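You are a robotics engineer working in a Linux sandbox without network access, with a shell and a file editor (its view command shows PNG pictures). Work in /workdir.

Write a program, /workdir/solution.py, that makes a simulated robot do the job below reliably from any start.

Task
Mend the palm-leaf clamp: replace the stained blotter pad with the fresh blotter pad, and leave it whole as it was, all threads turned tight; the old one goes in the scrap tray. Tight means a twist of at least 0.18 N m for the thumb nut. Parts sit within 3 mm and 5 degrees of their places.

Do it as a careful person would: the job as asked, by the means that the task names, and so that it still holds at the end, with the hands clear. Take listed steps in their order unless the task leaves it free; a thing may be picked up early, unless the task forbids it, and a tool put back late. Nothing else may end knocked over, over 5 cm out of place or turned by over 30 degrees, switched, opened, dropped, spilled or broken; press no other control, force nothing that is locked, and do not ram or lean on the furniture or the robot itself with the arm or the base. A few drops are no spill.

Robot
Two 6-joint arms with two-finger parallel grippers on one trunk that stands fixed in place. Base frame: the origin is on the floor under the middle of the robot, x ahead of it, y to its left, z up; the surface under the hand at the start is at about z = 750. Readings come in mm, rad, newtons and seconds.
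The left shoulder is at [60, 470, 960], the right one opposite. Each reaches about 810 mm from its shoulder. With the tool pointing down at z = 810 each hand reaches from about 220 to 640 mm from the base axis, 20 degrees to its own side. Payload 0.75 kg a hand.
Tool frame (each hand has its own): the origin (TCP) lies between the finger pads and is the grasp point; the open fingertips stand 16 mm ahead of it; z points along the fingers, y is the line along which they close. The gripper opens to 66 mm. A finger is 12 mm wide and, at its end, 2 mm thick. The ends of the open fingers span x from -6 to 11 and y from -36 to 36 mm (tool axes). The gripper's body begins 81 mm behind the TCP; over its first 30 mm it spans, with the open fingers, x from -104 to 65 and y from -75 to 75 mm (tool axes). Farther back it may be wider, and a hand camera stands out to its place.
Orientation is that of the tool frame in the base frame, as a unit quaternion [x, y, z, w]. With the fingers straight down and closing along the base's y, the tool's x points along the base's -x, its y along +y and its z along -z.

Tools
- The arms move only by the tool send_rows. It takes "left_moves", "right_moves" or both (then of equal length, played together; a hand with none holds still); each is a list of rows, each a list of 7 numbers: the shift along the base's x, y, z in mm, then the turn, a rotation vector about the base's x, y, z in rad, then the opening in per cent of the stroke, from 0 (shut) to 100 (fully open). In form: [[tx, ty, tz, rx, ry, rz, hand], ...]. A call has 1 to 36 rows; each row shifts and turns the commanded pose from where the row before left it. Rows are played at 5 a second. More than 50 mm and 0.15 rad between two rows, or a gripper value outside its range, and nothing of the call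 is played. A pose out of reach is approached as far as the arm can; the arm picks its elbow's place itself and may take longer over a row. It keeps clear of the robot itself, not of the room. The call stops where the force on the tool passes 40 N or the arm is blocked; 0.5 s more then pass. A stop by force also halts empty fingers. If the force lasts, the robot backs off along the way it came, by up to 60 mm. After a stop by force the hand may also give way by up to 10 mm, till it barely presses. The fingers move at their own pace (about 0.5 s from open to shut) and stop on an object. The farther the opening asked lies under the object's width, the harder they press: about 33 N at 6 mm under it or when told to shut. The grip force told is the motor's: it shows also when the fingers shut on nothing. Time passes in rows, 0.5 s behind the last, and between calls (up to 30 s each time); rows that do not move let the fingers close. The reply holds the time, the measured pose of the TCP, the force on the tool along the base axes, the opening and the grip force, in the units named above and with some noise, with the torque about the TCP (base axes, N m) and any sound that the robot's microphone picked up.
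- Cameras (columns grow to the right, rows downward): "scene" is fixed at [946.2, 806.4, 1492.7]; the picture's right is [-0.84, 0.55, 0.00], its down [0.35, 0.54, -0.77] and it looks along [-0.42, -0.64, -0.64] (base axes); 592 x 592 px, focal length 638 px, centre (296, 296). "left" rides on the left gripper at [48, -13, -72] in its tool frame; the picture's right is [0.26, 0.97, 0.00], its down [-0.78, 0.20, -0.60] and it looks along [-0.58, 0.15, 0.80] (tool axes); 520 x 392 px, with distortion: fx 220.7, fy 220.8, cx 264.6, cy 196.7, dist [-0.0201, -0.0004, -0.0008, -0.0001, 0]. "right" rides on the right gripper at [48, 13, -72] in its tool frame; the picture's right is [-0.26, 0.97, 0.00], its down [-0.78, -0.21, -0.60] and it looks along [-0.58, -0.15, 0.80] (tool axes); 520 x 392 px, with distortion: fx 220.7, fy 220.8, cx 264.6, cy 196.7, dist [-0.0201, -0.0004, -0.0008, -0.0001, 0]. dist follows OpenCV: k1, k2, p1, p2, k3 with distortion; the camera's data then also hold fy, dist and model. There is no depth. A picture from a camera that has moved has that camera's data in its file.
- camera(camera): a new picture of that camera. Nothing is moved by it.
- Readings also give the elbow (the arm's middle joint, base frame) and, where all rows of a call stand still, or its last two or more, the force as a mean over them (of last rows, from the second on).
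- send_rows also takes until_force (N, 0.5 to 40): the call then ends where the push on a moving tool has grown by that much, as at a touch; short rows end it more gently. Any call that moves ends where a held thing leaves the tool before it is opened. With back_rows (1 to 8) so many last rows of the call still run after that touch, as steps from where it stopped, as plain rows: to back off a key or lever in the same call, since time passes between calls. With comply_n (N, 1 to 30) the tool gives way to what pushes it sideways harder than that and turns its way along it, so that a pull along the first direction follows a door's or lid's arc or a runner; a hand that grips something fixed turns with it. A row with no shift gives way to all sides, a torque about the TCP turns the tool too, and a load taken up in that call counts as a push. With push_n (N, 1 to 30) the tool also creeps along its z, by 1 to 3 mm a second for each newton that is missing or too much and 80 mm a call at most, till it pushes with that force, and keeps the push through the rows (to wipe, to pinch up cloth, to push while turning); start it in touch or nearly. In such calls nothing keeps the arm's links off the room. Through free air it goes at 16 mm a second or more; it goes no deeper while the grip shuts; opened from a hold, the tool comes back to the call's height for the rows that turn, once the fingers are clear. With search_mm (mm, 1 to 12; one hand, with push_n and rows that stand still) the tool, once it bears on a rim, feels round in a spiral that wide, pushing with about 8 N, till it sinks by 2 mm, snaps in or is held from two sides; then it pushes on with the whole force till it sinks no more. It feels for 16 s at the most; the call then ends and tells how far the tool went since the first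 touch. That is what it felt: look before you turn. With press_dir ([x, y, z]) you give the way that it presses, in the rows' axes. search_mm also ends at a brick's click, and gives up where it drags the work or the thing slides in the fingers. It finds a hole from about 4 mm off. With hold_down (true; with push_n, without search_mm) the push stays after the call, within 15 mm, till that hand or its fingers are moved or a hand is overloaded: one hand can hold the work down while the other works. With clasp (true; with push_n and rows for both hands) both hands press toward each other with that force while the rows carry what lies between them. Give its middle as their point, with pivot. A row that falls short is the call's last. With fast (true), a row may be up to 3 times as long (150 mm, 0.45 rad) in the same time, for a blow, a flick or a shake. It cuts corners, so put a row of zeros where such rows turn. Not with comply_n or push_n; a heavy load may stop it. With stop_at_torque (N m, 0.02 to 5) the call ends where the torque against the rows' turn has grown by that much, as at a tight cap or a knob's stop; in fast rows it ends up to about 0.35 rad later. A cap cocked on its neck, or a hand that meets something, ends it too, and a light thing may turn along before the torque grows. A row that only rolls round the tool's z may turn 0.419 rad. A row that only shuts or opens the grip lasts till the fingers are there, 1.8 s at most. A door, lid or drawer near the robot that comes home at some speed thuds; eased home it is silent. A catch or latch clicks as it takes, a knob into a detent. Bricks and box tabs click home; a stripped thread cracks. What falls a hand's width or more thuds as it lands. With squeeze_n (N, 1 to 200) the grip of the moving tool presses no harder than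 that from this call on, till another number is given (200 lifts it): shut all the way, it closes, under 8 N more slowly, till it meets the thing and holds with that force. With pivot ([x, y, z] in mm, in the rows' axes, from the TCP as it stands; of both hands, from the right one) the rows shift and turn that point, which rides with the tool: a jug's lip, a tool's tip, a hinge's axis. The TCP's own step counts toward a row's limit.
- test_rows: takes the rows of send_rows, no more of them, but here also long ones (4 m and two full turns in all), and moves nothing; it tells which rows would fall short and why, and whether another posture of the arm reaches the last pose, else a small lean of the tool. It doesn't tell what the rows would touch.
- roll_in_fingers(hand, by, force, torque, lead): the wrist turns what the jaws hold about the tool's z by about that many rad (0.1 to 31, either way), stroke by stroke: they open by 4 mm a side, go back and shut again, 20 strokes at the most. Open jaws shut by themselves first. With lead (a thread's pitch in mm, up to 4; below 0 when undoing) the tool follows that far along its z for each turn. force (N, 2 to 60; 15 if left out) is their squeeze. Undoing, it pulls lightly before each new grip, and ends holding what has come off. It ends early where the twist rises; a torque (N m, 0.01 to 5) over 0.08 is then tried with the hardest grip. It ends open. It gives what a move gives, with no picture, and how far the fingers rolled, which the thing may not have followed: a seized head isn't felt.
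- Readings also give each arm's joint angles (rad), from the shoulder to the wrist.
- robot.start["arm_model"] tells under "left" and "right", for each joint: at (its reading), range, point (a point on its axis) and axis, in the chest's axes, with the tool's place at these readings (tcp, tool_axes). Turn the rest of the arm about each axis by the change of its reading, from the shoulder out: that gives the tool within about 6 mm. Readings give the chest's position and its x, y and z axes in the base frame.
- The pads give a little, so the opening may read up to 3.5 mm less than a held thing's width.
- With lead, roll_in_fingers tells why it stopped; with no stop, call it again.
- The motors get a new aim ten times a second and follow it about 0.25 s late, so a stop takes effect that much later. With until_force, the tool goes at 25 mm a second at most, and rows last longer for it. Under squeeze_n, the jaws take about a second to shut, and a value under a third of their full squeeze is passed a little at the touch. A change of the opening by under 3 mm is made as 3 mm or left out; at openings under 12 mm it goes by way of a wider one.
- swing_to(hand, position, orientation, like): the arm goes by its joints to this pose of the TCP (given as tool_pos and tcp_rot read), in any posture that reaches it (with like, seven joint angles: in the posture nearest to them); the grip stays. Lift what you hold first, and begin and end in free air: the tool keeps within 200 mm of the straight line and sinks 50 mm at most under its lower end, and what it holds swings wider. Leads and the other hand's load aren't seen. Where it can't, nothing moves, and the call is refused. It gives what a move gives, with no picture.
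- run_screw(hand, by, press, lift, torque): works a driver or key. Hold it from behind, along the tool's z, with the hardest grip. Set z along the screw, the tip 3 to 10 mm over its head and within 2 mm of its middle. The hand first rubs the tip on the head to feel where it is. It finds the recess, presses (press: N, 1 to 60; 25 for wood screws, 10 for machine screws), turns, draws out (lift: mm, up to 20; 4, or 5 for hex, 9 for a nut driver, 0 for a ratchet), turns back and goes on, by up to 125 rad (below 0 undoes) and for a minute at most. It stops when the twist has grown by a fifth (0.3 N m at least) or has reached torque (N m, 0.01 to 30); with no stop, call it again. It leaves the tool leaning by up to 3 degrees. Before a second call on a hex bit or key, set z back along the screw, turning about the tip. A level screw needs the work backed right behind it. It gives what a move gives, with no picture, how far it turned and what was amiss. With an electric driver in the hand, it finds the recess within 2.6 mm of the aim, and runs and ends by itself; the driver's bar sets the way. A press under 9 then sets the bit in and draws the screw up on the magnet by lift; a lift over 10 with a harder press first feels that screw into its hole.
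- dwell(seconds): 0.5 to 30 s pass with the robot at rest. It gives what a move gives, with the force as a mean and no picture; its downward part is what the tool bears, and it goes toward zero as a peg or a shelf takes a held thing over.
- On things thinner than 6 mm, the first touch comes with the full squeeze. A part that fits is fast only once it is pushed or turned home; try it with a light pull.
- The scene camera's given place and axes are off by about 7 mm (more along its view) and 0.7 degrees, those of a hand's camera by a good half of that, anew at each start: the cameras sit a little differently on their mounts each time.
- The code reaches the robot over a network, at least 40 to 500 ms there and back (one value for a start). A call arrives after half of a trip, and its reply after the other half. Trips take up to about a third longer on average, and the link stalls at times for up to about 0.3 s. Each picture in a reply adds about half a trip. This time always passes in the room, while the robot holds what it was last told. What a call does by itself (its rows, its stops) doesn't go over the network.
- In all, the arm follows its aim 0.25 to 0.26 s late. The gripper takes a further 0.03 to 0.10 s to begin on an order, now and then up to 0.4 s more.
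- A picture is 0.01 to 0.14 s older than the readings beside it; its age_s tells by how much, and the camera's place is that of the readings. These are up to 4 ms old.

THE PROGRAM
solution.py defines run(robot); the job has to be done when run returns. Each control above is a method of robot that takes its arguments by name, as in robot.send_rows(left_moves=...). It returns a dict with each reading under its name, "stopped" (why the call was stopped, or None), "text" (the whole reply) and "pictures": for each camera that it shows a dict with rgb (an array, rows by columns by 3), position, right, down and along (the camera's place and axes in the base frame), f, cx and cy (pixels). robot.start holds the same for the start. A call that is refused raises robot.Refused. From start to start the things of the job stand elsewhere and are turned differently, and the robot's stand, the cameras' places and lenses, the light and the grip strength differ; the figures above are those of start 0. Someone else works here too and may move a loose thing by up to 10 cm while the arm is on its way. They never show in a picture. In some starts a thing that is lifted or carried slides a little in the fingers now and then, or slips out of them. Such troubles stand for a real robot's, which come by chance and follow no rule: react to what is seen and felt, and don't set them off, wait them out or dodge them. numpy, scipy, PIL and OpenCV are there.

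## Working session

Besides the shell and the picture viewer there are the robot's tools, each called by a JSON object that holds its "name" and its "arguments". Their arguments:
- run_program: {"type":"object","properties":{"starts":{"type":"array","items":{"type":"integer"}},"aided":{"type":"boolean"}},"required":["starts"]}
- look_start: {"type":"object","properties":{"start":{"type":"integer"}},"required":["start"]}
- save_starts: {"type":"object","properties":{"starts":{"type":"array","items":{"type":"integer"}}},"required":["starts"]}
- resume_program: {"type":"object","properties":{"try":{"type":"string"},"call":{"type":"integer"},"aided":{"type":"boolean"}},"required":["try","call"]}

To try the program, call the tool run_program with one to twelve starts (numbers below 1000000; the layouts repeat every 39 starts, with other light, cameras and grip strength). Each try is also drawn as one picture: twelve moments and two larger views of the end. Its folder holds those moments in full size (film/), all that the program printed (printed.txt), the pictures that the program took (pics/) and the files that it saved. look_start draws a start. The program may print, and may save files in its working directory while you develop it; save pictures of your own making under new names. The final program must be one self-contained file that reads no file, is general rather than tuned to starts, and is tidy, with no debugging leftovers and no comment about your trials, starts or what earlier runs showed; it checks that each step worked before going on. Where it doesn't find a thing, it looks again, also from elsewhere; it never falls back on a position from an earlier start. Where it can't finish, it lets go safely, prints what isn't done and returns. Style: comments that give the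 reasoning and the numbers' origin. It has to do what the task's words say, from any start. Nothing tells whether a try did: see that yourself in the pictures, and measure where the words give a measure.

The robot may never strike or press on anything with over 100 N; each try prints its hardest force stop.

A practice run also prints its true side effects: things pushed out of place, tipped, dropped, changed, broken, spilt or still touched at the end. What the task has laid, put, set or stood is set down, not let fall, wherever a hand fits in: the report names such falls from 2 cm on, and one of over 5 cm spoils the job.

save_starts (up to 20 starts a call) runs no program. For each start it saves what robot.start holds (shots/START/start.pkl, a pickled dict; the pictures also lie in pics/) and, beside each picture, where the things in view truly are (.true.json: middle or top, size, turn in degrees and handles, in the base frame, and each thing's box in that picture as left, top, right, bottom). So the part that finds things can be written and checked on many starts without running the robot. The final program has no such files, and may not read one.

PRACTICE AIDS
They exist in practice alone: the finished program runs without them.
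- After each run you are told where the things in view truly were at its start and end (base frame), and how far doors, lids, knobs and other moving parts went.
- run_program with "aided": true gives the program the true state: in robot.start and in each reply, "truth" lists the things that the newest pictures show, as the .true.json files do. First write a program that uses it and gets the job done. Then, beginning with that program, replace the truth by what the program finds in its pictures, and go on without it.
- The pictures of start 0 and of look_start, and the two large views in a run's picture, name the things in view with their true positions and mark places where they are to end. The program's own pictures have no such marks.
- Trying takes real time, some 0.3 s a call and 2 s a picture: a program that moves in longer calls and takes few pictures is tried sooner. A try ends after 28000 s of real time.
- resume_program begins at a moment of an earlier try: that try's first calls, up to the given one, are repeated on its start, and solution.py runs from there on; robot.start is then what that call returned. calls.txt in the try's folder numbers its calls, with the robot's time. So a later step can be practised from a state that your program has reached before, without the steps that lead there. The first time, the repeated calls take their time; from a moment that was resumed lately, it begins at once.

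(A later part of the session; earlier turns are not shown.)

```bash
cd /workdir && cat dev/p3_arm.py
```

```text
# ---------------------------------------------------------------- one arm

JOINTS = [0, 1, 3, 4, 5, 6]     # the third joint in the readings never moves
MATCHED = 0.72                  # the score of a true fit; one that has slid along a plate gets about 0.6
BLOCKED = 12.0                  # N upward; friction alone reads up to 5 on the way down
HELD_FAST = 9.0                 # N downward; friction alone reads up to 8 on the way up

# Points on the open hand in the tool frame, from its given measures.  Each row of the profile holds a z, and
# there the x of the hand's back, the x of its front (with the camera) and the y of its outer side.
HAND_PROFILE = np.array([(-81, -104, 65, 75), (-70, -41, 65, 72), (-55, -30, 24, 66), (-25, -16, 18, 55),
                         (TIP, -6, 11, 36)])
HAND = np.array([(x, y, z) for z in np.linspace(-111, TIP, 26)
                 for back, front, outer in [[np.interp(z, HAND_PROFILE[:, 0], column) for column in HAND_PROFILE.T[1:]]]
                 for x in np.linspace(back, front, 9) for y in (-outer, -STROKE / 2, STROKE / 2, outer)])


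def camera_pose(picture):
    axes = np.array([picture["right"], picture["down"], picture["along"]]).T
    return pose(Rotation.from_matrix(axes).as_matrix(), picture["position"])


class Lag:
    """What each joint lags behind its command: a sag, which changes with the hand's lever about the
    joint, and friction against its last motion.  A Kalman filter for each joint learns all three."""

    def __init__(self):
        self.numbers = np.array([[0.0, 0.018, 0.006, 0.0, 0.0, 0.0], np.zeros(6),
                                 [0.002, 0.013, 0.007, 0.0035, 0.005, 0.003]]).T
        self.doubt = np.array([np.diag([0.005, 0.02, 0.25 * friction]) ** 2 for friction in self.numbers[:, 2]])

    @staticmethod
    def terms(lever, drag):
        return np.c_[np.ones(6), lever, -drag]

    def at(self, lever, drag):
        return (self.numbers * self.terms(lever, drag)).sum(1)

    def blur(self, distance):
        """What the model leaves out changes by about 0.002 rad over 200 mm."""
        self.doubt[:, 0, 0] += 0.002 ** 2 * (0.1 + distance / 200)

    def learn(self, lever, drag, miss, noise):
        terms = self.terms(lever, drag)
        spread = np.einsum("jab,jb->ja", self.doubt, terms)
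        gain = spread / ((spread * terms).sum(1) + noise ** 2)[:, None]
        self.numbers += gain * np.clip(miss, -0.015, 0.015)[:, None]    # more is no friction, but a touch
        self.doubt -= gain[:, :, None] * spread[:, None, :]


class Arm:
    """Poses given to and by an arm are true ones: its readings, put right by what its camera saw."""

    def __init__(self, robot, name, placed):
        self.robot, self.name = robot, name
        self.placed = placed                        # the things on the table
        self.side = 1 if name == "left" else -1
        self.heading = -self.side * np.pi / 2       # its camera looks toward the other arm
        self.reply = start = robot.start
        model, chest = start["arm_model"][name], np.array(start["chest position"])
        axes = np.array(model["axis"])[JOINTS]
        self.axes = axes / np.linalg.norm(axes, axis=1)[:, None]
        self.points = np.array(model["point"])[JOINTS] + chest
        self.zero, self.ranges = np.array(model["at"])[JOINTS], np.array(model["range"])[JOINTS]
        self.home = pose(Rotation.from_matrix(np.array(model["tool_axes"]).T).as_matrix(), model["tcp"] + chest)
        self.shoulder = self.points[1]
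        self.given_mount = self.mount = inverse(self.home) @ camera_pose(start["pictures"][name])
        self.error, self.doubt = self.unseen()      # true less read joint angles; their covariance
        self.watched = None                         # the last pose seen, which self.doubt then also covers
        self.looked_from = self.home
        self.lag = Lag()
        self.drag = np.zeros(6)                     # which way each joint last moved, -1 to 1
        self.command = self.home
        self.adrift = True                          # self.command is only roughly known
        self.opening = STROKE
        self.held, self.hold = None, None           # the thing in the fingers and its pose in the tool frame

    # ---- kinematics

    def forward(self, joints, jacobian=False):
        T, axes, points = np.eye(4), [], []
        for axis, point, angle in zip(self.axes, self.points, joints - self.zero):
            axes.append(T[:3, :3] @ axis)
            points.append(apply(T, point))
            R = rot(axis * angle)
            T = T @ pose(R, point - R @ point)
        T = T @ self.home
        if jacobian:
            return T, np.vstack([np.cross(axes, T[:3, 3] - np.array(points)).T, np.array(axes).T])
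        return T

    def lever(self, joints):
        """The hand's level distance from each joint's axis, beyond that at the start, in metres."""
        return (self.forward(joints, True)[1][2] - self.forward(self.zero, True)[1][2]) / 1000

    def stretch(self, T):
        return np.linalg.norm(T[:3, 3] - WRIST * T[:3, 2] - self.shoulder)

    def solve(self, T, joints, limit=FULL_REACH):
        """Joint angles near the given ones for the pose, which is drawn in if it lies too far out."""
        arm = T[:3, 3] - WRIST * T[:3, 2] - self.shoulder
        T = pose(p=arm * min(0.0, limit / np.linalg.norm(arm) - 1)) @ T
        for _ in range(40):
            now, J = self.forward(joints, True)
            step = np.linalg.solve(J, np.r_[T[:3, 3] - now[:3, 3], rotvec(T[:3, :3] @ now[:3, :3].T)])
            size = np.abs(step).max()
            joints = joints + step * min(1.0, 0.3 / (size + 1e-12))
            if size < 1e-5:
                break
        return joints

    def outward(self, point):
        return np.arctan2(*(point - self.shoulder)[1::-1])

    def roll(self, T):
        """The hand's heading, counted from the outward one; the wrist allows nearly a half turn either way."""
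        return (np.arctan2(-T[0, 1], T[1, 1]) - self.outward(T[:3, 3]) + np.pi) % (2 * np.pi) - np.pi

    def stand_gap(self, T):
        """How far the hand at T may yet go toward the robot's stand.  The robot reckons that from its
        readings, and keeps 15 mm more where a lean along the stand brings the wider wrist down."""
        points = apply(self.forward(self.path([T], np.inf, self.zero)[-1] - self.error), HAND)
        return points[points[:, 2] < STAND[1], 0].min(initial=np.inf) - STAND[0] - 15 * (abs(T[1, 2]) > 0.26)

    def reaches(self, T):
        if not LEAST_REACH - 15 < self.stretch(T) < FULL_REACH or abs(self.roll(T)) > 2.7:
            return False
        joints = self.path([T], np.inf, self.zero)[-1]
        return np.all((np.abs(joints - self.ranges.mean(1)) < np.ptp(self.ranges, axis=1) / 2 - 0.08)[:5])

    def leaning(self, point, heading, ahead, most=0.7, reach=EASY_REACH):
        """The most upright hand pose at the point that is in easy reach, or None."""
        for lean in np.arange(0, most + 1e-6, 0.002):
            T = hand_pose(point, heading, lean, ahead)
            if self.stretch(T) <= reach:
                return T
        return None

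    # ---- readings

    def reading(self):
        turn = Rotation.from_quat(self.reply[self.name + "_tcp_rot"])
        return pose(turn.as_matrix(), self.reply[self.name + "_tool_pos"])

    def read_joints(self, T=None):
        """The joint readings are rounded to 0.6 mm at the hand, so they are refined from the pose."""
        rounded = np.array(self.reply[self.name + "_joint angles"])[JOINTS]
        return self.solve(self.reading() if T is None else T, rounded, np.inf)

    def joints(self):
        return self.read_joints() + self.error

    def tool(self):
        return self.forward(self.joints())

    def miss(self, T):
        """How far the hand is from the pose: to the side, and upward."""
        x, y, z = self.tool()[:3, 3] - T[:3, 3]
        return np.hypot(x, y), z

    def gap(self):
        return self.reply[self.name + "_finger_gap"]

    def push(self):
        return self.reply[self.name + "_ft_force"][2]

    def torque(self):
        return self.reply[self.name + "_moment"][2]

    def held_pose(self):
        return self.tool() @ self.hold

    def grips(self, thing):
        return thing.narrowest() - 4.5 < self.gap() < thing.width + 2       # the pads give up to 3.5 mm

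    # ---- motion

    def send(self, poses, **options):
        """Play commanded poses, one row each unless a row would be too long."""
        rows = []
        for T in poses:
            shift, turn = T[:3, 3] - self.command[:3, 3], rotvec(T[:3, :3] @ self.command[:3, :3].T)
            rolls = np.linalg.norm(shift) < 1.0 and np.linalg.norm(np.cross(turn, T[:3, 2])) < 0.005
            count = int(max(np.linalg.norm(shift) / 48, np.linalg.norm(turn) / (0.41 if rolls else 0.145))) + 1
            # The robot plays a row to 0.1 mm and 0.01 degrees, so the command is tracked in those steps.
            shift, turn = np.round(shift / count, 1), np.radians(np.round(np.degrees(turn / count), 2))
            rows += [[*shift.tolist(), *turn.tolist(), 100 * self.opening / STROKE]] * count
            self.command = pose(rot(count * turn) @ self.command[:3, :3], self.command[:3, 3] + count * shift)
        for first in range(0, len(rows), 36):
            self.reply = self.robot.send_rows(**{self.name + "_moves": rows[first:first + 36]}, **options)
            if self.reply["stopped"]:
                self.command, self.adrift = self.reading(), True
                raise Mishap(f"the {self.name} arm was stopped ({self.reply['stopped']})")

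    def astray(self, what):
        """The robot may have cut a command short without a word, and that spoils what was learnt since."""
        self.lag, self.adrift = Lag(), True
        return Mishap(what)

    def lead(self, joints, drag):
        """The command under which the joints come to rest at these true angles."""
        return self.forward(joints - self.error - self.lag.at(self.lever(joints), drag))

    def follow(self, path, noise=None, settle=False):
        """Go through true joint angles.  With a noise, the way should be free, and the miss at the end
        is learnt from.  To settle, the lead for friction is taken out again, or the joints creep on."""
        start, last, run, poses = self.tool(), self.joints(), np.zeros(6), []
        for joints in path:
            step, last = joints - last, joints
            run = np.where(step * run >= 0, run + step, step)
            self.drag = np.clip(self.drag + step / 0.002, -1, 1)
            poses.append(self.lead(joints, self.drag))
        self.send(poses + [poses[-1], self.lead(last, 0.3 * self.drag)] * settle)
        self.lag.blur(apart(start, self.tool())[0])
        if noise and self.push() > BLOCKED:
            raise Mishap(f"something is in the way of the {self.name} hand")
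        if noise and not self.adrift:
            if apart(self.forward(last), self.tool())[0] > 13:      # friction makes up to 8 mm
                raise self.astray(f"the {self.name} hand doesn't get where it is sent")
            # A joint that went under 0.009 rad one way may still be stuck.
            self.lag.learn(self.lever(last), self.drag, self.joints() - last, np.where(np.abs(run) > 0.009, noise, 1))
        if settle:
            self.drag *= 0.3

    def path(self, poses, step, joints):
        """Joint angles along straight lines from the given ones through the poses."""
        path, A = [], self.forward(joints)
        for B in poses:
            distance, angle = apart(A, B)
            count = int(max(distance / step, angle / 0.125)) + 1
            for k in range(1, count + 1):
                joints = self.solve(between(A, B, k / count), joints)
                path.append(joints)
            A = B
        return path

    def move(self, *poses, step=30.0, touch=False):
        self.follow(self.path(poses, step, self.joints()), None if touch else 0.005)

    def rise(self, height, step=10.0, touch=False):
        self.move(raised(self.tool(), height), step=step, touch=touch)

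    def come_down(self, T, further=0.0, touch=False):
        """Back off upward, come down to the pose and go further down without a halt.  Every joint
        arrives from the same side each time, so the miss repeats, to 0.002 rad, and can be learnt away."""
        joints = self.solve(T, self.joints())
        rate = np.linalg.solve(self.forward(joints, True)[1], [0, 0, -1.0, 0, 0, 0])
        way = np.where(np.abs(rate) > 4e-4, np.sign(rate), 1.0)
        back = way * np.maximum(12 * np.abs(rate), [0.008, 0.014, 0.014, 0.012, 0.012, 0.012])
        path = [joints - share * back for share in (1.3, 1.3, 1.3, 1.0, 0.7, 0.45, 0.2, 0.0)]
        if further:
            path += self.path([raised(T, -further)], 2.0, joints)
        self.follow(path, None if touch else 0.002, settle=True)

    def aim(self, T, within):
        """Come down to the pose until the arm hits it."""
        for _ in range(5):
            self.come_down(T)
            aside, above = self.miss(T)
            if aside < within and abs(above) < 1.5:
                break

    def sweep(self, poses):
        """Turn on the spot, from the first pose through the others.  Joints that have nothing to do in
        this are left in the middle of their friction, where they neither creep nor push the work."""
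        joints, commands = self.solve(poses[0], self.joints()), []
        for T in poses[1:]:
            before, joints = joints, self.solve(T, joints)
            self.drag = np.sign(joints - before) * (np.abs(joints - before) > 5e-4)
            commands.append(self.lead(joints, self.drag))
        self.send(commands)

    def wipe(self, shift):
        """From just over a thing, press on it and pull it along.  The robot itself keeps up the push,
        and so changes the command's height."""
        start, height = self.command, self.reading()[2, 3]
        self.adrift = True
        self.send([start] * 8 + [pose(p=share * shift) @ start for share in np.linspace(0, 1, 25)],
                  push_n=4, press_dir=[0, 0, -1])
        self.command = raised(self.command, self.reading()[2, 3] - height)

    def relax(self):
        """Stop pressing, and stay."""
        self.drag *= 0.3
        self.send([self.lead(self.joints(), self.drag)])

    def swing(self, T):
        """Only a swing, which needs free air, sets the commanded pose to a known one."""
        joints = self.solve(T, self.joints())
        T = self.lead(joints, np.zeros(6))
        self.reply = self.robot.swing_to(hand=self.name, position=T[:3, 3].tolist(),
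                                         orientation=Rotation.from_matrix(T[:3, :3]).as_quat().tolist(),
                                         like=np.insert(joints - self.error, 2, 0.0).tolist())
        if self.reply["stopped"]:
            self.command = self.reading()
            raise Mishap(f"the {self.name} arm was stopped ({self.reply['stopped']})")
        self.command, self.adrift = T, False

    def fingers(self, opening):
        self.opening = float(np.clip(opening, 0, STROKE))
        self.send([self.command])

    def grip(self, thing):
        """Shut on the thing with the full force, which comes 6 mm under its width."""
        self.fingers(thing.narrowest() - 11)
        if not self.grips(thing):
            raise Mishap(f"the fingers shut to {self.gap():.1f} mm instead of on the {thing.name}")

    def release(self, thing):
        """Open only a little while the fingers are down among other things."""
        self.relax()
        self.fingers(thing.width + 22)
        self.held = None

    def withdraw(self):
        self.rise(45)
        if self.opening < STROKE:
            self.fingers(STROKE)

    # ---- sight

    def unseen(self):
        """The joints' errors before anything is seen: they turn the hand by degrees, but shift it by a few mm only."""
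        joints = self.solve(hand_pose((400, 100 * self.side, TABLE + 100), self.heading), self.zero)
        shifts = self.forward(joints, True)[1][:3] / np.array([[5.0], [5.0], [2.5]])
        return np.zeros(6), np.linalg.inv(np.eye(6) / 0.04 ** 2 + shifts.T @ shifts)

    def view(self, picture=None):
        picture = picture or self.robot.camera(camera=self.name)["pictures"][self.name]
        view = View(picture, self.read_joints(camera_pose(picture) @ inverse(self.given_mount)), self.gap())
        for side in (-1, 1):
            view.cover(apply(inverse(self.mount), (FINGER_HULL + (0, view.gap / 2, 0)) * (1, side, 1)))
        return view

    def camera(self, view):
        return self.forward(view.joints + self.error) @ self.mount

    def expect(self, thing, guess, view, still):
        """The covariance of the joint errors and of the thing's pose, before it is looked for at the guess."""
        doubt = np.zeros((12, 12))
        doubt[:6, :6] = self.doubt[:6, :6]
        height = 4.0 if isinstance(thing, Nut) else 25 if thing.askew else 0.1      # a nut's height on its thread is open
        tilt = 0.2 if thing.askew else 0.001
        doubt[6:, 6:] = np.diag([20, 20, height, tilt, tilt, 0.2]) ** 2
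        doubt[6:9, 6:9] = guess[:3, :3].T @ doubt[6:9, 6:9] @ guess[:3, :3]
        if still and self.watched is thing.pose:
            doubt = self.doubt.copy()
        elif still:     # the other arm saw it, and this one takes over that arm's measure of the table
            doubt[6:, 6:] = np.diag([2, 2, 0.1, 0.001, 0.001, 0.01]) ** 2
        # The errors change with the posture, by about 0.001 rad over 100 mm or a quarter turn.
        distance, angle = apart(self.forward(view.joints), self.looked_from)
        doubt[:6, :6] += np.eye(6) * 0.001 ** 2 * (0.2 + distance / 100 + angle / 1.5)
        if thing.askew:     # lying anyhow, it tells nothing about the arm
            doubt[:6, :6] = 1e-12 * np.eye(6)
        return doubt

    def guesses(self, thing, view, around, radius, turn):
        """Poses to begin a fit from.  A thing that has fallen may lie on any of the others."""
        count = 0 if isinstance(thing, Nut) else int(turn / 0.06)
        yaws = (np.pi / 2 if thing.pose is None else yaw_of(thing.pose)) + 0.06 * np.arange(-count, count + 1)
        if not thing.askew:     # a mostly hidden thing gives no patch, so its last pose is tried as well
            patches = candidates(view, self.camera(view), thing, thing.rest, around, radius, yaws)
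            return [guess for _, guess in patches] + [thing.pose] * (thing.pose is not None)
        others = self.others(thing)
        levels = {5 * round((other.pose[2, 3] + other.face()[4]) / 5)
                  for other in others if not isinstance(other, (Nut, Tray))}
        levels |= {TABLE, TABLE + 25} if isinstance(thing, Plate) else {TABLE}      # a plate may lean
        patches = [patch for level in levels
                   for patch in candidates(view, self.camera(view), thing, level, around, radius, yaws)]
        patches.sort(key=lambda patch: -patch[0] - thing.could_be_seen(patch[1], self.camera(view)[:3, 3], others))
        return [thing.pose] + [raised(P @ attitude, P[2, 3] - thing.foot(P @ attitude))
                               for _, P in patches[:3] for attitude in thing.attitudes()]

    def others(self, thing):
        return [other for other in self.placed if other is not thing and other.pose is not None]

    def locate(self, thing, radius=15.0, turn=0.12, still=False, view=None, around=None):
        """Look for the thing within the radius of where it was.  That it lies flat at a known
        height also tells how the hand truly stands, and if it has lain still since it was
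        last seen, so does its shift in the picture: a Kalman filter on joint errors and pose."""
        view = view or self.view()
        if self.held:
            view.cover(apply(inverse(self.mount) @ self.hold, self.held.hull()))
        if thing.askew and thing.twin:
            view.cover(apply(inverse(self.camera(view)) @ thing.twin.pose, thing.twin.hull()))
        sightings = []
        for guess in self.guesses(thing, view, thing.pose[:2, 3] if around is None else around, radius, turn):
            origin = thing.pose if still else guess
            prior = np.linalg.inv(self.expect(thing, origin, view, still))

            def place(x):
                return inverse(self.forward(view.joints + self.error + x[:6]) @ self.mount) @ origin @ twist(x[6:])

            x = np.r_[np.zeros(6), untwist(inverse(origin) @ guess)]
            expected = x if thing.pose is None or thing.askew else np.r_[x[:6], untwist(inverse(origin) @ thing.pose)]
            x, information, score = match(view, thing, place, x, prior, expected)
            T = origin @ twist(x[6:])
            if thing.askew and score > MATCHED:     # with height and tilt open, a fair fit may be a false one
                vague = np.diag(np.linalg.inv(information[6:, 6:]))[:3].max() > 3.0 ** 2
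                possible = thing.could_be_seen(T, self.camera(view)[:3, 3], self.others(thing))
                score -= 0.11 + 0.12 * vague + 0.15 * (not possible)
            middle = apply(T, thing.height / 2 * UP)
            twin = thing.twin and np.all(np.abs(thing.twin.middle() - middle) < (20, 20, 0.7 * thing.height))
            if score > MATCHED and x @ prior @ x < 200 and not twin:
                sightings.append((score, T, x[:6], information))
                if not thing.askew or guess is thing.pose and score > 0.8 and radius < 20:
                    break
        if sightings:
            _, T, error, information = max(sightings, key=lambda sighting: sighting[0])
            thing.pose = T if T[2, 2] < np.cos(0.05) else flat(*T[:3, 3], yaw_of(T))
            if not thing.askew:
                self.error = self.error + error
                self.doubt, self.watched = np.linalg.inv(information), thing.pose
                self.looked_from = self.forward(view.joints)
        return bool(sightings)

    def check_hold(self):
        """See how the held thing sits in the fingers: it may slide in them, and pitch about the pads.
        Tells whether it was made out."""
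        thing = self.held
        if not self.grips(thing):
            raise Mishap(f"the {thing.name} has left the fingers")
        nut = isinstance(thing, Nut)
        prior = np.diag(1 / np.array([6, 6, 2, 0.02, 0.02, 0.001] if nut else [10, 1.5, 3, 0.02, 0.08, 0.015]) ** 2)
        view, pads, fits = self.view(), pose(self.hold[:3, :3], (0, 0, TIP - 4)), []
        for sag, pitch in ((0, 0), (4, 0), (0, -0.12), (0, 0.12), (0, -0.25), (0, 0.25)):
            def hold(x):
                return pads @ twist(x + (0, 0, -sag, 0, pitch, 0)) @ inverse(pads) @ self.hold

            x, _, score = match(view, thing, lambda x: inverse(self.mount) @ hold(x), np.zeros(6), prior, np.zeros(6))
            fits.append((score - 0.005 * sag - 0.2 * abs(pitch), hold(x)))
            if fits[-1][0] > 0.88:
                break
        score, best = max(fits, key=lambda f: f[0])
        if score > MATCHED:
            self.hold = best
        return score > MATCHED
```

```bash
cd /workdir && sed -n 1,440p dev/p4_job.py
```

```text
# ---------------------------------------------------------------- the job

# Where a hand looks round from (x, y toward its own side, lean); high enough to pass over the leaflet.
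LOOKOUTS = [(330, 130, 0.26), (230, 60, 0.0), (230, 280, 0.0), (420, 200, 0.26), (340, 300, 0.26), (330, 20, 0.26)]
LOOKOUT_HEIGHT = TABLE + 290
# The table in front of the robot, as a grid on which free room is sought.
GRID_X, GRID_Y = np.arange(205, 600, 5.0), np.arange(-450, 455, 5.0)
LANE = np.array([31, 133])      # half of the room that is kept for a plate
# A post's chamfer catches what is within 1.8 mm, and its shoulder, 9 mm further down, lets pass what is
# within 1 mm.  After three straight tries, aims 1.1 mm to each side are tried.
AIMS = [(0, 0)] * 3 + [(1.1 * np.cos(a), 1.1 * np.sin(a)) for a in 2 * np.pi / 3 * np.array([0, 1, 2, 0.5, 1.5, 2.5])]
# Ways to take a plate, best first: how far short of its middle, the greatest lean and the greatest reach.
# From 20 mm the camera sees both holes; nearer the end the hand reaches farther, or gets past a neighbour.
GRASPS = [(20, 0, 588), (20, 0.3, 580), (40, 0.5, 580), (-15, 0.3, 580), (60, 0.6, 585), (-50, 0.3, 580), (85, 0.7, 592)]
# Ways to take a loose nut, best first: the heading, as a multiple of the arm's own, and the lean.
NUT_GRASPS = sorted(((share, lean) for share in np.arange(-1, 3, 0.5) for lean in (0, 0.25, -0.25, 0.45, -0.5, 0.7)),
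                    key=lambda way: abs(way[0] - 0.8) + 4 * abs(way[1]))
# Ways to press on a plate, likewise; the share of the heading counts from straight across the plate.
PRESSES = [(0, 0.0), (0, 0.25), (0, -0.25), (0, 0.45), (0, -0.45), (2, 0.0), (2, 0.25)]
LEANS = (-0.55, 0.8)    # beyond these the hand's back or its camera would come within 20 mm of the table
TIGHT = 0.25            # N m: the 0.18 asked for and twice the noise of 0.03; the fingers slip at about 0.35
TIGHT_ENOUGH = 0.21     # N m, where they slip sooner
SEAT_STIFFNESS = 0.28   # N m for each rad that a seated nut is turned on
WRIST_FRICTION = 0.08   # N m, till it has been measured
TRIES = 10              # of each step


class Job:
    def __init__(self, robot):
        self.robot = robot
        self.mishaps = (Mishap, robot.Refused, ValueError, cv2.error)       # the last two from a fit gone astray
        self.stained = Plate("stained pad", "green", 50, 10)
        self.fresh = Plate("fresh pad", "white", 50, 10)
        below = [Plate("bottom pad", "white", 50, 10), Plate("dark bundle", "wood", 50, 13)]
        above = [Plate("pale bundle", "yellow", 50, 13), Plate("top pad", "white", 50, 10),
                 Plate("board", "red", 54, 16)]
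        self.nuts = [Nut("left nut", POST_AT), Nut("right nut", -POST_AT)]
        for a, b in (self.nuts, (self.fresh, above[1])):
            a.twin, b.twin = b, a
        self.clamp = Clamp(below + [self.stained] + above, list(self.nuts))
        self.tray = Tray("scrap tray", "blue", *TRAY)
        self.placed = [self.clamp, self.tray, self.fresh]       # all that is neither held nor on the clamp
        self.arms = [Arm(robot, name, self.placed) for name in ("left", "right")]
        self.pile = []                  # the plates that lie on each other, from the table up
        self.lost = None                # a thing that isn't where it was
        self.blocked = None             # the grid, with 1 where the table isn't bare
        self.leaflet = None             # the same, with 1 only where the tall leaflet stands
        self.lanes = []                 # where plates will be passed on, and where they will be piled
        self.shunned = []               # places where something went wrong with a load
        self.failed = []                # poses in which the hand didn't get hold of a loose nut
        self.active = self.arms[0]      # the arm that is out over the table
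        self.worker = None              # the arm that handles the plates at the clamp
        self.steps = [("find the clamp, the tray and the fresh pad", self.survey)]
        self.steps += [(f"take the {nut.name} off", self.take_nut_off, nut) for nut in self.nuts]
        self.steps += [(f"take the {plate.name} off", self.pile_up, plate) for plate in above[::-1]]
        self.steps += [("put the stained pad into the scrap tray", self.scrap, self.stained)]
        self.steps += [(f"put the {plate.name} on", self.put_plate_on, plate) for plate in [self.fresh] + above]
        self.steps += [(f"screw the {nut.name} tight", self.put_nut_on, nut) for nut in self.nuts]
        self.steps += [("look the clamp over", self.finish)]

    # ---- getting about

    def nearest(self, point):
        """The arm whose shoulder is nearer; the left if it is a near thing."""
        return self.arms[0] if point[1] > -12 else self.arms[1]

    def owner(self, nut):
        return self.nearest(self.clamp.at(nut.post, 0, 0)[:3, 3])

    def other(self, arm):
        return self.arms[arm is self.arms[0]]

    def park(self, arm):
        self.travel(arm, hand_pose((230, 330 * arm.side, TABLE + 240), arm.heading / 2))

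    def clearance(self, arm, T):
        """The height of the TCP at which hand and load, placed as in T, pass 15 mm over all that is known."""
        points, hand = apply(T, [(x, y, TIP + 4) for x in (-50, 50) for y in (-55, 55)]), apply(T, HAND)
        points[:, 2] = T[2, 3] - TIP - 4
        if arm.held:
            points = np.vstack([points, apply(T @ arm.hold, arm.held.corners())])
        low, high = points.min(0) - 15, points.max(0) + 15
        lift = TABLE + NUT_HEIGHT - low[2]
        for thing in self.placed:
            if thing.pose is not None:
                box = apply(thing.pose, thing.corners())
                if np.all(box.min(0)[:2] < high[:2]) and np.all(box.max(0)[:2] > low[:2]):
                    lift = max(lift, box[:, 2].max() - low[2])
                over = np.all((hand > box.min(0) - 15)[:, :2] & (hand < box.max(0) + 15)[:, :2], 1)     # where it leans
                lift = np.max(box[:, 2].max() + 15 - hand[over, 2], initial=lift)
        return T[2, 3] + lift

    def travel(self, arm, T):
        """Go round by the corner nearest to the robot and farthest from the leaflet, which stands
        to the clamp's left.  A load is carried low, so that it wouldn't fall far.  Only one arm
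        is out at a time; the other waits high up on its own side."""
        if self.active is not arm:
            self.park(self.active)
        self.active = arm
        A = arm.tool()
        route = np.array([A[:2, 3], np.minimum(A[:2, 3], T[:2, 3]), T[:2, 3]])
        marks = np.r_[0, np.cumsum(np.linalg.norm(np.diff(route, axis=0), axis=1) + 1e-6)]
        # For a wide turn of the hand, the shorter way round may lie outside the wrist's range.
        headings = [arm.outward(P[:3, 3]) + arm.roll(P) for P in (A, T)]
        halfway = between(A, T, 0.5) if np.ptp(headings) < 2.5 else hand_pose(A[:3, 3], np.mean(headings))
        poses = []
        for share in np.linspace(0, 1, int(marks[-1] / 25) + 3):
            poses.append(between(A, halfway, 2 * share) if share < 0.5 else between(halfway, T, 2 * share - 1))
            poses[-1][:2, 3] = [np.interp(share * marks[-1], marks, route[:, k]) for k in (0, 1)]
        needed = [self.clearance(arm, P) for P in poses]
        for k, P in enumerate(poses):
            P[2, 3] = max(needed[max(k - 2, 0):k + 3]) if arm.held else max(*needed, A[2, 3], T[2, 3])
        poses[0][2, 3] = max(poses[0][2, 3], A[2, 3])
        if arm.adrift:
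            arm.move(raised(poses[0], 10))
            arm.swing(raised(poses[0], 10))
        arm.move(*poses, T)

    @staticmethod
    def lookout(arm, x, y, lean):
        return hand_pose((x, y * arm.side, LOOKOUT_HEIGHT), 0.0, lean)

    # ---- finding things

    def look_for(self, arm, thing, radius, turn=np.pi / 2, around=None):
        """Look far and wide, but for a nut not at the leaflet, which has pictures of nuts."""
        view = arm.view()
        if isinstance(thing, Nut) and self.leaflet.any():
            rows, columns = np.nonzero(self.leaflet)
            view.cover(apply(inverse(arm.camera(view)), np.c_[GRID_X[columns], GRID_Y[rows], np.full(len(rows), TABLE)]))
        return arm.locate(thing, radius, turn, view=view, around=around)

    def search(self, thing, arms):
        """Look for the thing from one place after the other, beginning near where it was.  What has
        fallen is hard to tell from the lookouts, so the table is first combed from lower down."""
        def in_view(T):
            return T[:2, 3] + (50, 0) + 300 * T[:2, 2]

        low = [(self.nearest((x, y)), hand_pose((x, y, TABLE + 200), 0.0), 130)
               for x in (STAND[0] + 70, STAND[0] + 180) for y in range(-300, 301, 100) if thing.askew]
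        rounds = [[(arm, T, radius) for arm, T, radius in low if self.has_room(arm, T, thing, 15)]]
        rounds += [[(arm, self.lookout(arm, *spot), 250) for spot in LOOKOUTS] for arm in arms]
        for stations in rounds:
            if thing.pose is not None:
                stations.sort(key=lambda station: np.linalg.norm(in_view(station[1]) - thing.pose[:2, 3]))
            for arm, T, radius in stations:
                self.travel(arm, T)
                if self.look_for(arm, thing, radius, around=in_view(T)):
                    return
        raise Failure(f"the {thing.name} can't be found")

    def calibrate(self, arm):
        """Three views of the clamp from different sides tell the errors of all the arm's joints.
        A view that doesn't bear out the earlier ones throws doubt on those."""
        agreeing = 0
        for back, aside, height, heading in [(60, 30, 210, 0.0), (70, 70, 170, 0.7), (0, 60, 165, 1.0)] * 3:
            point = self.clamp.pose[:3, 3] + (-back, min(aside, 30) if arm.side > 0 else -aside - 30, height)
            self.travel(arm, hand_pose(point, heading * arm.heading))
            agreeing = agreeing + 1 if arm.locate(self.clamp, 60, 0.2, still=agreeing > 0) else 0
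            if agreeing >= 3 and heading == 1:
                return
            if not agreeing:
                arm.error, arm.doubt = arm.unseen()
        raise Mishap("the views of the clamp don't agree")

    def survey(self):
        for arm in self.arms:
            views = [arm.view(arm.robot.start["pictures"][arm.name])]
            for share in (0.6, 0.3, 0.0):       # each turn gives the fingers another background
                arm.swing(hand_pose((260, 250 * arm.side, LOOKOUT_HEIGHT), share * arm.heading, 0.1))
                views.append(arm.view())
            arm.mount = find_mount(views, arm.given_mount)
        self.search(self.clamp, self.arms)
        self.worker = self.nearest(self.clamp.pose[:3, 3])
        self.calibrate(self.worker)
        measured, helper, views = self.clamp.pose, self.other(self.worker), []
        for arm, spots in ((self.worker, (0, 1, 2)), (helper, (5, 1, 0))):
            for spot in spots:
                self.travel(arm, self.lookout(arm, *LOOKOUTS[spot]))
                views.append((arm, arm.view()))
                if arm is helper:
                    arm.locate(self.clamp, 80, 0.25, still=True, view=views[-1][1])
        self.clamp.pose = measured
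        self.clamp.place_parts()
        for thing in (self.tray, self.fresh):
            self.search(thing, self.arms[::-1])
        bare = np.max([view.from_above("wood", arm.camera(view), GRID_X, GRID_Y, TABLE) for arm, view in views], 0)
        self.blocked = cv2.morphologyEx((bare <= 0).astype("f4"), cv2.MORPH_OPEN, np.ones((2, 2)))     # knots and glints
        # The leaflet is what lies beyond the bare strip in front, past the clamp's left end.
        beyond = (GRID_Y[:, None] > self.clamp.pose[1, 3] + BED[0] / 2 + 15) & (np.cumsum(self.blocked == 0, 1) > 6)
        self.leaflet = cv2.morphologyEx(self.blocked * beyond, cv2.MORPH_OPEN, np.ones((7, 7)))
        self.lanes = []
        self.keep_lane(self.passing_spot(self.stained, self.arms, 155))
        self.keep_lane(self.pile_spot(self.stained))

    def keep_lane(self, spot):
        if spot is None:
            raise Mishap("no room for the plates is seen on the table")
        self.lanes.append(spot[:2, 3])

    def free_spot(self, thing, wish, arms, reserved=()):
        """Room for the thing and the fingers: nearest to the wish, in easy reach of these arms, and where
        the gripper's body (75 mm) clears a nut on the clamp (14 mm) and, by 5 mm, the robot's stand.
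        What is better avoided, such as the reserved boxes, has a price in mm of way."""
        x, y = np.meshgrid(GRID_X, GRID_Y)
        plate, half = isinstance(thing, Plate), np.array([thing.width, thing.length]) / 2
        cost = np.hypot(x - wish[0], y - wish[1])
        # The hand's side passes over 10 mm of the leaflet's sloping front; at a nut it may lean toward it.
        for grid, size, price in ((self.blocked, half + (20, 12), 3e4), (self.leaflet, half + 10, 1e6),
                                  (self.leaflet, (65, 105 if plate else 150), 4e3)):
            cells = tuple(2 * (np.array(size) // 5).astype(int) + 1)
            cost += price * cv2.blur(grid, cells, borderType=cv2.BORDER_REPLICATE)
        boxes = list(reserved) + [(point, (20, 20), 500) for point in self.shunned]
        for other in self.placed:
            if other not in (thing, self.clamp):
                box, nut = apply(other.pose, other.corners())[:, :2], isinstance(other, Nut)
                if nut:
                    box = other.middle()[:2] + np.outer((-1, 1), (NUT_RADIUS, NUT_RADIUS))
                boxes += [(box, (2, 2), np.inf), (box, (6 if nut and plate else 22, 5 if nut else 16), 1500)]
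        for box, margin, price in boxes:
            low, high = np.atleast_2d(box).min(0) - half - margin, np.atleast_2d(box).max(0) + half + margin
            cost[(x > low[0]) & (x < high[0]) & (y > low[1]) & (y < high[1])] += price
        least_x = max(265 - arm.stand_gap(hand_pose((260, wish[1], TABLE + 20), arm.heading)) for arm in arms)
        cost[(x > self.clamp.pose[0, 3] - 100) | (x < least_x)] = np.inf
        # The hands in their usual grasp, and the one that holds a plate as it does.
        P = flat(0, 0, TABLE, np.pi / 2)
        hands = [(arm, hand_pose((0, plate * GRASPS[0][0] * arm.side, TABLE), arm.heading), 0) for arm in arms]
        hands += [(arm, self.placing(arm, P), 6) for arm in arms if plate and arm.held]
        for arm, T, slack in hands:
            wrist = T[:3, 3] - WRIST * T[:3, 2] - arm.shoulder
            reach = np.hypot(np.hypot(x + wrist[0], y + wrist[1]), wrist[2])
            cost[(reach > EASY_REACH + slack) | (reach < LEAST_REACH - 1 - slack)] = np.inf
        best = np.unravel_index(cost.argmin(), cost.shape)
        return pose(p=(x[best], y[best], 0)) @ P if cost[best] < 6000 else None

    @staticmethod
    def reserve(lanes):
        """For each lane the plate's own room, and that of the fingers at its middle."""
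        return [(lane, margin, price) for lane in lanes for margin, price in ((LANE, 3000), ((51, 45), 150))]

    def passing_spot(self, plate, arms, back=140):
        """As far toward the helper's side as the worker reaches, and if there is room, midway between
        the stand and the tray: the two arms may disagree by over 10 mm."""
        return self.free_spot(plate, (self.clamp.pose[0, 3] - back, -95 * self.worker.side), arms)

    def pile_spot(self, plate):
        """In line with the passing spot, and with room for the nuts between the two."""
        wish = self.lanes[0] + (0, (LENGTH + 100) * self.worker.side)
        return self.free_spot(plate, wish, [self.worker], self.reserve(self.lanes[:1]))

    def nut_spot(self, arm, nut):
        """In reach of the arm that will put it on, at the end of a lane, and not where a plate would
        land that slipped on its way from the posts."""
        owner, side = self.owner(nut), self.worker.side
        wish = self.lanes[1] + (0, 18 * np.sign(nut.post) - 168 * side)
        if owner is not self.worker:
            wish = self.lanes[0] - (0, 160 * side)
        landing = self.clamp.pose[:2, 3], (120, 130), 300
        return self.free_spot(nut, wish, [arm, owner], self.reserve(self.lanes) + [landing])

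    def tipping_spot(self, arm, nut):
        """Where the hand has room to lean fully either way."""
        for aside in (0, 30, -30, 60, -60, 100, 150):
            for back in (140, 130, 120, 110, 170, 200):
                spot = self.free_spot(nut, self.clamp.pose[:2, 3] + (-back, aside * arm.side), [arm])
                if spot is not None and all(self.has_room(arm, nut.grasp(arm.heading, lean, spot), nut, 10)
                                            for lean in LEANS):
                    return spot
        return None

    def has_room(self, arm, G, thing, spare=0):
        """Whether the open hand can get to G, and there is clear of all but the thing, with so much to
        spare at its sides.  The last 4 mm of the fingers may come close to what the thing lies on."""
        points = apply(G, HAND + spare * np.sign(HAND) * (1, 1, 0))[HAND[:, 2] < TIP - 4]
        rows = np.searchsorted(GRID_Y[:-1], points[:, 1] - 10)
        columns = np.searchsorted(GRID_X[:-1], points[:, 0] - 0.35 * (points[:, 2] - TABLE))
        return (points[:, 2].min() > TABLE - 2 and not self.leaflet[rows, columns].any()
                and not any(other.meets(points).any() for other in arm.others(thing))
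                and arm.reaches(G) and arm.stand_gap(G) > spare)

    def see(self, arm, thing):
        """Look at a thing from where the hand stands; someone may have moved it by 100 mm."""
        if not (arm.locate(thing) or self.look_for(arm, thing, 130)):
            self.lost = thing
            raise Mishap(f"the {thing.name} isn't where it was")

    def close_in(self, arm, thing, hover, within):
        """Bring the hand to hover(), which depends on the thing's pose, looking again at each stage."""
        for attempt in range(7):
            near = attempt > 0 and arm.miss(hover())[0] < 15 and apart(arm.tool(), hover())[1] < 0.2
            if near:
                arm.aim(hover(), within)
            else:
                self.travel(arm, raised(hover(), 45))
            self.see(arm, thing)
            aside, above = arm.miss(hover())
            if near and aside < 2 * within and abs(above) < 2.5:
                return
        raise arm.astray(f"the hand doesn't come to rest over the {thing.name}")

    # ---- carrying

    def strike_off(self, thing):
        for group in (self.clamp.plates, self.clamp.nuts, self.placed, self.pile):
            if thing in group:
                group.remove(thing)

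    def lift(self, arm, thing):
        self.strike_off(thing)
        arm.held, arm.hold = thing, inverse(arm.tool()) @ thing.pose
        arm.hold[1, 3] = 0.0        # the fingers centre it
        arm.rise(max(15, self.clearance(arm, arm.tool()) - arm.tool()[2, 3]), 5.0, touch=True)
        if arm.push() < -HELD_FAST - 5:
            arm.held, self.lost = None, thing
            raise Mishap(f"the {thing.name} is held fast")
        arm.check_hold()

    def placing(self, arm, P):
        """The hand's pose that puts what it holds at P; a plate, which way round suits the arm."""
        turns = (0, np.pi) if isinstance(arm.held, Plate) else (0,)
        return max([P @ flat(0, 0, 0, turn) @ inverse(arm.hold) for turn in turns], key=lambda T: arm.side * T[1, 0])

    def set_down(self, arm, P, mark=None):
        """Lay the held thing at P, or at P in the frame of a mark that is looked at on the way."""
        thing, gap = arm.held, mark.height + 3 if mark else 12.0
        if P is None:
            raise Failure(f"there is no room on the table for the {thing.name}")

        def place():
            return P if mark is None else mark.pose @ P

        def hover():
            return raised(self.placing(arm, place()), gap)

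        if mark:    # from straight above the load would hide it
            self.travel(arm, pose(p=(-100, 0, 15)) @ hover())
            self.see(arm, mark)
        self.travel(arm, raised(hover(), 15))
        arm.check_hold()
        arm.aim(hover(), 2.0)
        if mark:
            self.see(arm, mark)
        arm.come_down(hover(), gap + 1.5, touch=True)
        thing.rest, thing.pose = place()[2, 3], arm.held_pose()
        if thing.pose[2, 3] > thing.rest + 8:       # the thinnest thing that may be under it has 10 mm
            raise Mishap(f"the {thing.name} doesn't get down")
        arm.release(thing)
        thing.askew &= isinstance(thing, Nut)       # a nut may topple, and has yet to be seen upright
        if not thing.askew:
            thing.pose = flat(*thing.pose[:2, 3], thing.rest, yaw_of(thing.pose))
        self.placed.append(thing)
        arm.withdraw()
        self.shunned.append(thing.pose[:2, 3])
        self.see(arm, thing)
        self.shunned.pop()

    def put_on_pile(self, arm):
        plate, top = arm.held, self.pile[-1] if self.pile else None
        self.set_down(arm, raised(top.pose, top.height) if top else self.pile_spot(plate))
        self.pile.append(plate)

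    def put_aside(self, arm):
        """Lay the held thing on a free spot; a nut as nearly upright as the hand can lean."""
        thing = arm.held
        if isinstance(thing, Plate):
            spot = self.passing_spot(thing, [arm])
            return self.put_on_pile(arm) if spot is None and arm is self.worker else self.set_down(arm, spot)
        lean = np.clip(np.arctan2(-arm.hold[0, 2], -arm.hold[2, 2]), *LEANS)
        spot = None if arm.held_pose()[2, 2] > 0.95 and -0.3 < lean < 0.62 else self.tipping_spot(arm, thing)
        P = self.nut_spot(arm, thing) if spot is None else spot
        if P is not None:
            while thing.askew and abs(lean) > 0.1 and not self.has_room(arm, thing.grasp(arm.heading, lean, P), thing):
                lean *= 0.8
            tipped = hand_pose(np.zeros(3), arm.heading, lean) @ arm.hold
            P = pose(p=P[:3, 3] - (*apply(tipped, 8 * UP)[:2], thing.foot(tipped))) @ tipped
        self.set_down(arm, P)

    # ---- plates

    def plate_grasp(self, arm, plate, P, ways=GRASPS, spare=0):
        """Where the hand takes the plate if it lies at P, or None if there is no way to.  The fingertips
        stay well over what the plate lies on; leaning, their corner dips by 7 mm x sine."""
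        heading = yaw_of(P) + np.pi * np.round((0.85 * arm.heading - yaw_of(P)) / np.pi)
        for offset, most, reach in ways:
            point = P[:3, 3] - offset * np.array([np.cos(heading), np.sin(heading), 0])
            G = arm.leaning(point + 0.4 * plate.height * UP, heading, TIP, most, reach)
            if G is not None and P[2, 2] > 0.7:
                G = P @ inverse(flat(*P[:3, 3], yaw_of(P))) @ raised(G, 7 * np.hypot(*G[:2, 2]))
                if P[2, 3] > TABLE + POST_TOP or plate in self.clamp.plates or self.has_room(arm, G, plate, spare):
                    return G
        return None

    def pull_clear(self, arm, plate, lead):
        """Where the fingers can't get round a plate, they press on it and pull it sideways, by as much as
        they need and the soft arm's lead.  The hand stands across the plate and leans to where there is room."""
        heading = (yaw_of(plate.pose) % np.pi) - np.pi / 2
        across = np.array([np.cos(heading), np.sin(heading), 0])

        def hover(turn, lean):
            sine, cosine = np.abs(plate.pose[2, 1:3]) + 1e-6
            point = plate.middle() + (min(plate.width / sine, plate.height / cosine) / 2 + 8) * UP
            return hand_pose(point, heading + turn * arm.heading, lean, TIP)

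        def frees(way):
            P = flat(*(plate.middle() + way * across)[:2], TABLE, yaw_of(plate.pose))
            return self.plate_grasp(arm, plate, P, spare=4) is not None

        press = next((way for spare in (20, 10, 0) for way in PRESSES
                      if self.has_room(arm, hover(*way), plate, spare)), None)
        if press is None:
            self.lost = plate
            raise Mishap(f"the hand can't get at the {plate.name}")
        self.travel(arm, raised(hover(*press), 45))
        arm.locate(plate)       # from here the fingers may hide too much of it, and the last sight will do
        if self.plate_grasp(arm, plate, plate.pose, spare=1) is not None:       # the other arm had misjudged it
            return
        arm.come_down(hover(*press))
        toward_lane = 30 * np.sign(self.clamp.pose[0, 3] - 140 - plate.pose[0, 3])
        way = next(filter(frees, sorted(range(-65, 70, 10), key=abs)), toward_lane)
        arm.wipe((way + np.sign(way) * lead) * across)
        arm.rise(60, touch=True)
        self.find_again(plate)

    def take_plate(self, arm, plate):
        gap = 0.6 * plate.height + 4.5      # hovering so, the fingertips are 4.5 mm over the plate
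        ways = list(GRASPS)

        def grasp():
            """A way that has once failed isn't gone back to, or the hand might waver between two."""
            self.clamp.place_parts()
            while ways and self.plate_grasp(arm, plate, plate.pose, ways[:1], -1) is None:
                ways.pop(0)
            if not ways:
                raise Mishap(f"the {arm.name} hand can't get round the {plate.name}")
            return self.plate_grasp(arm, plate, plate.pose, ways, -1)

        for lead in (20, 20, 30, 30):
            if plate in self.placed and self.plate_grasp(arm, plate, plate.pose, spare=1) is None:
                self.pull_clear(arm, plate, lead)
```

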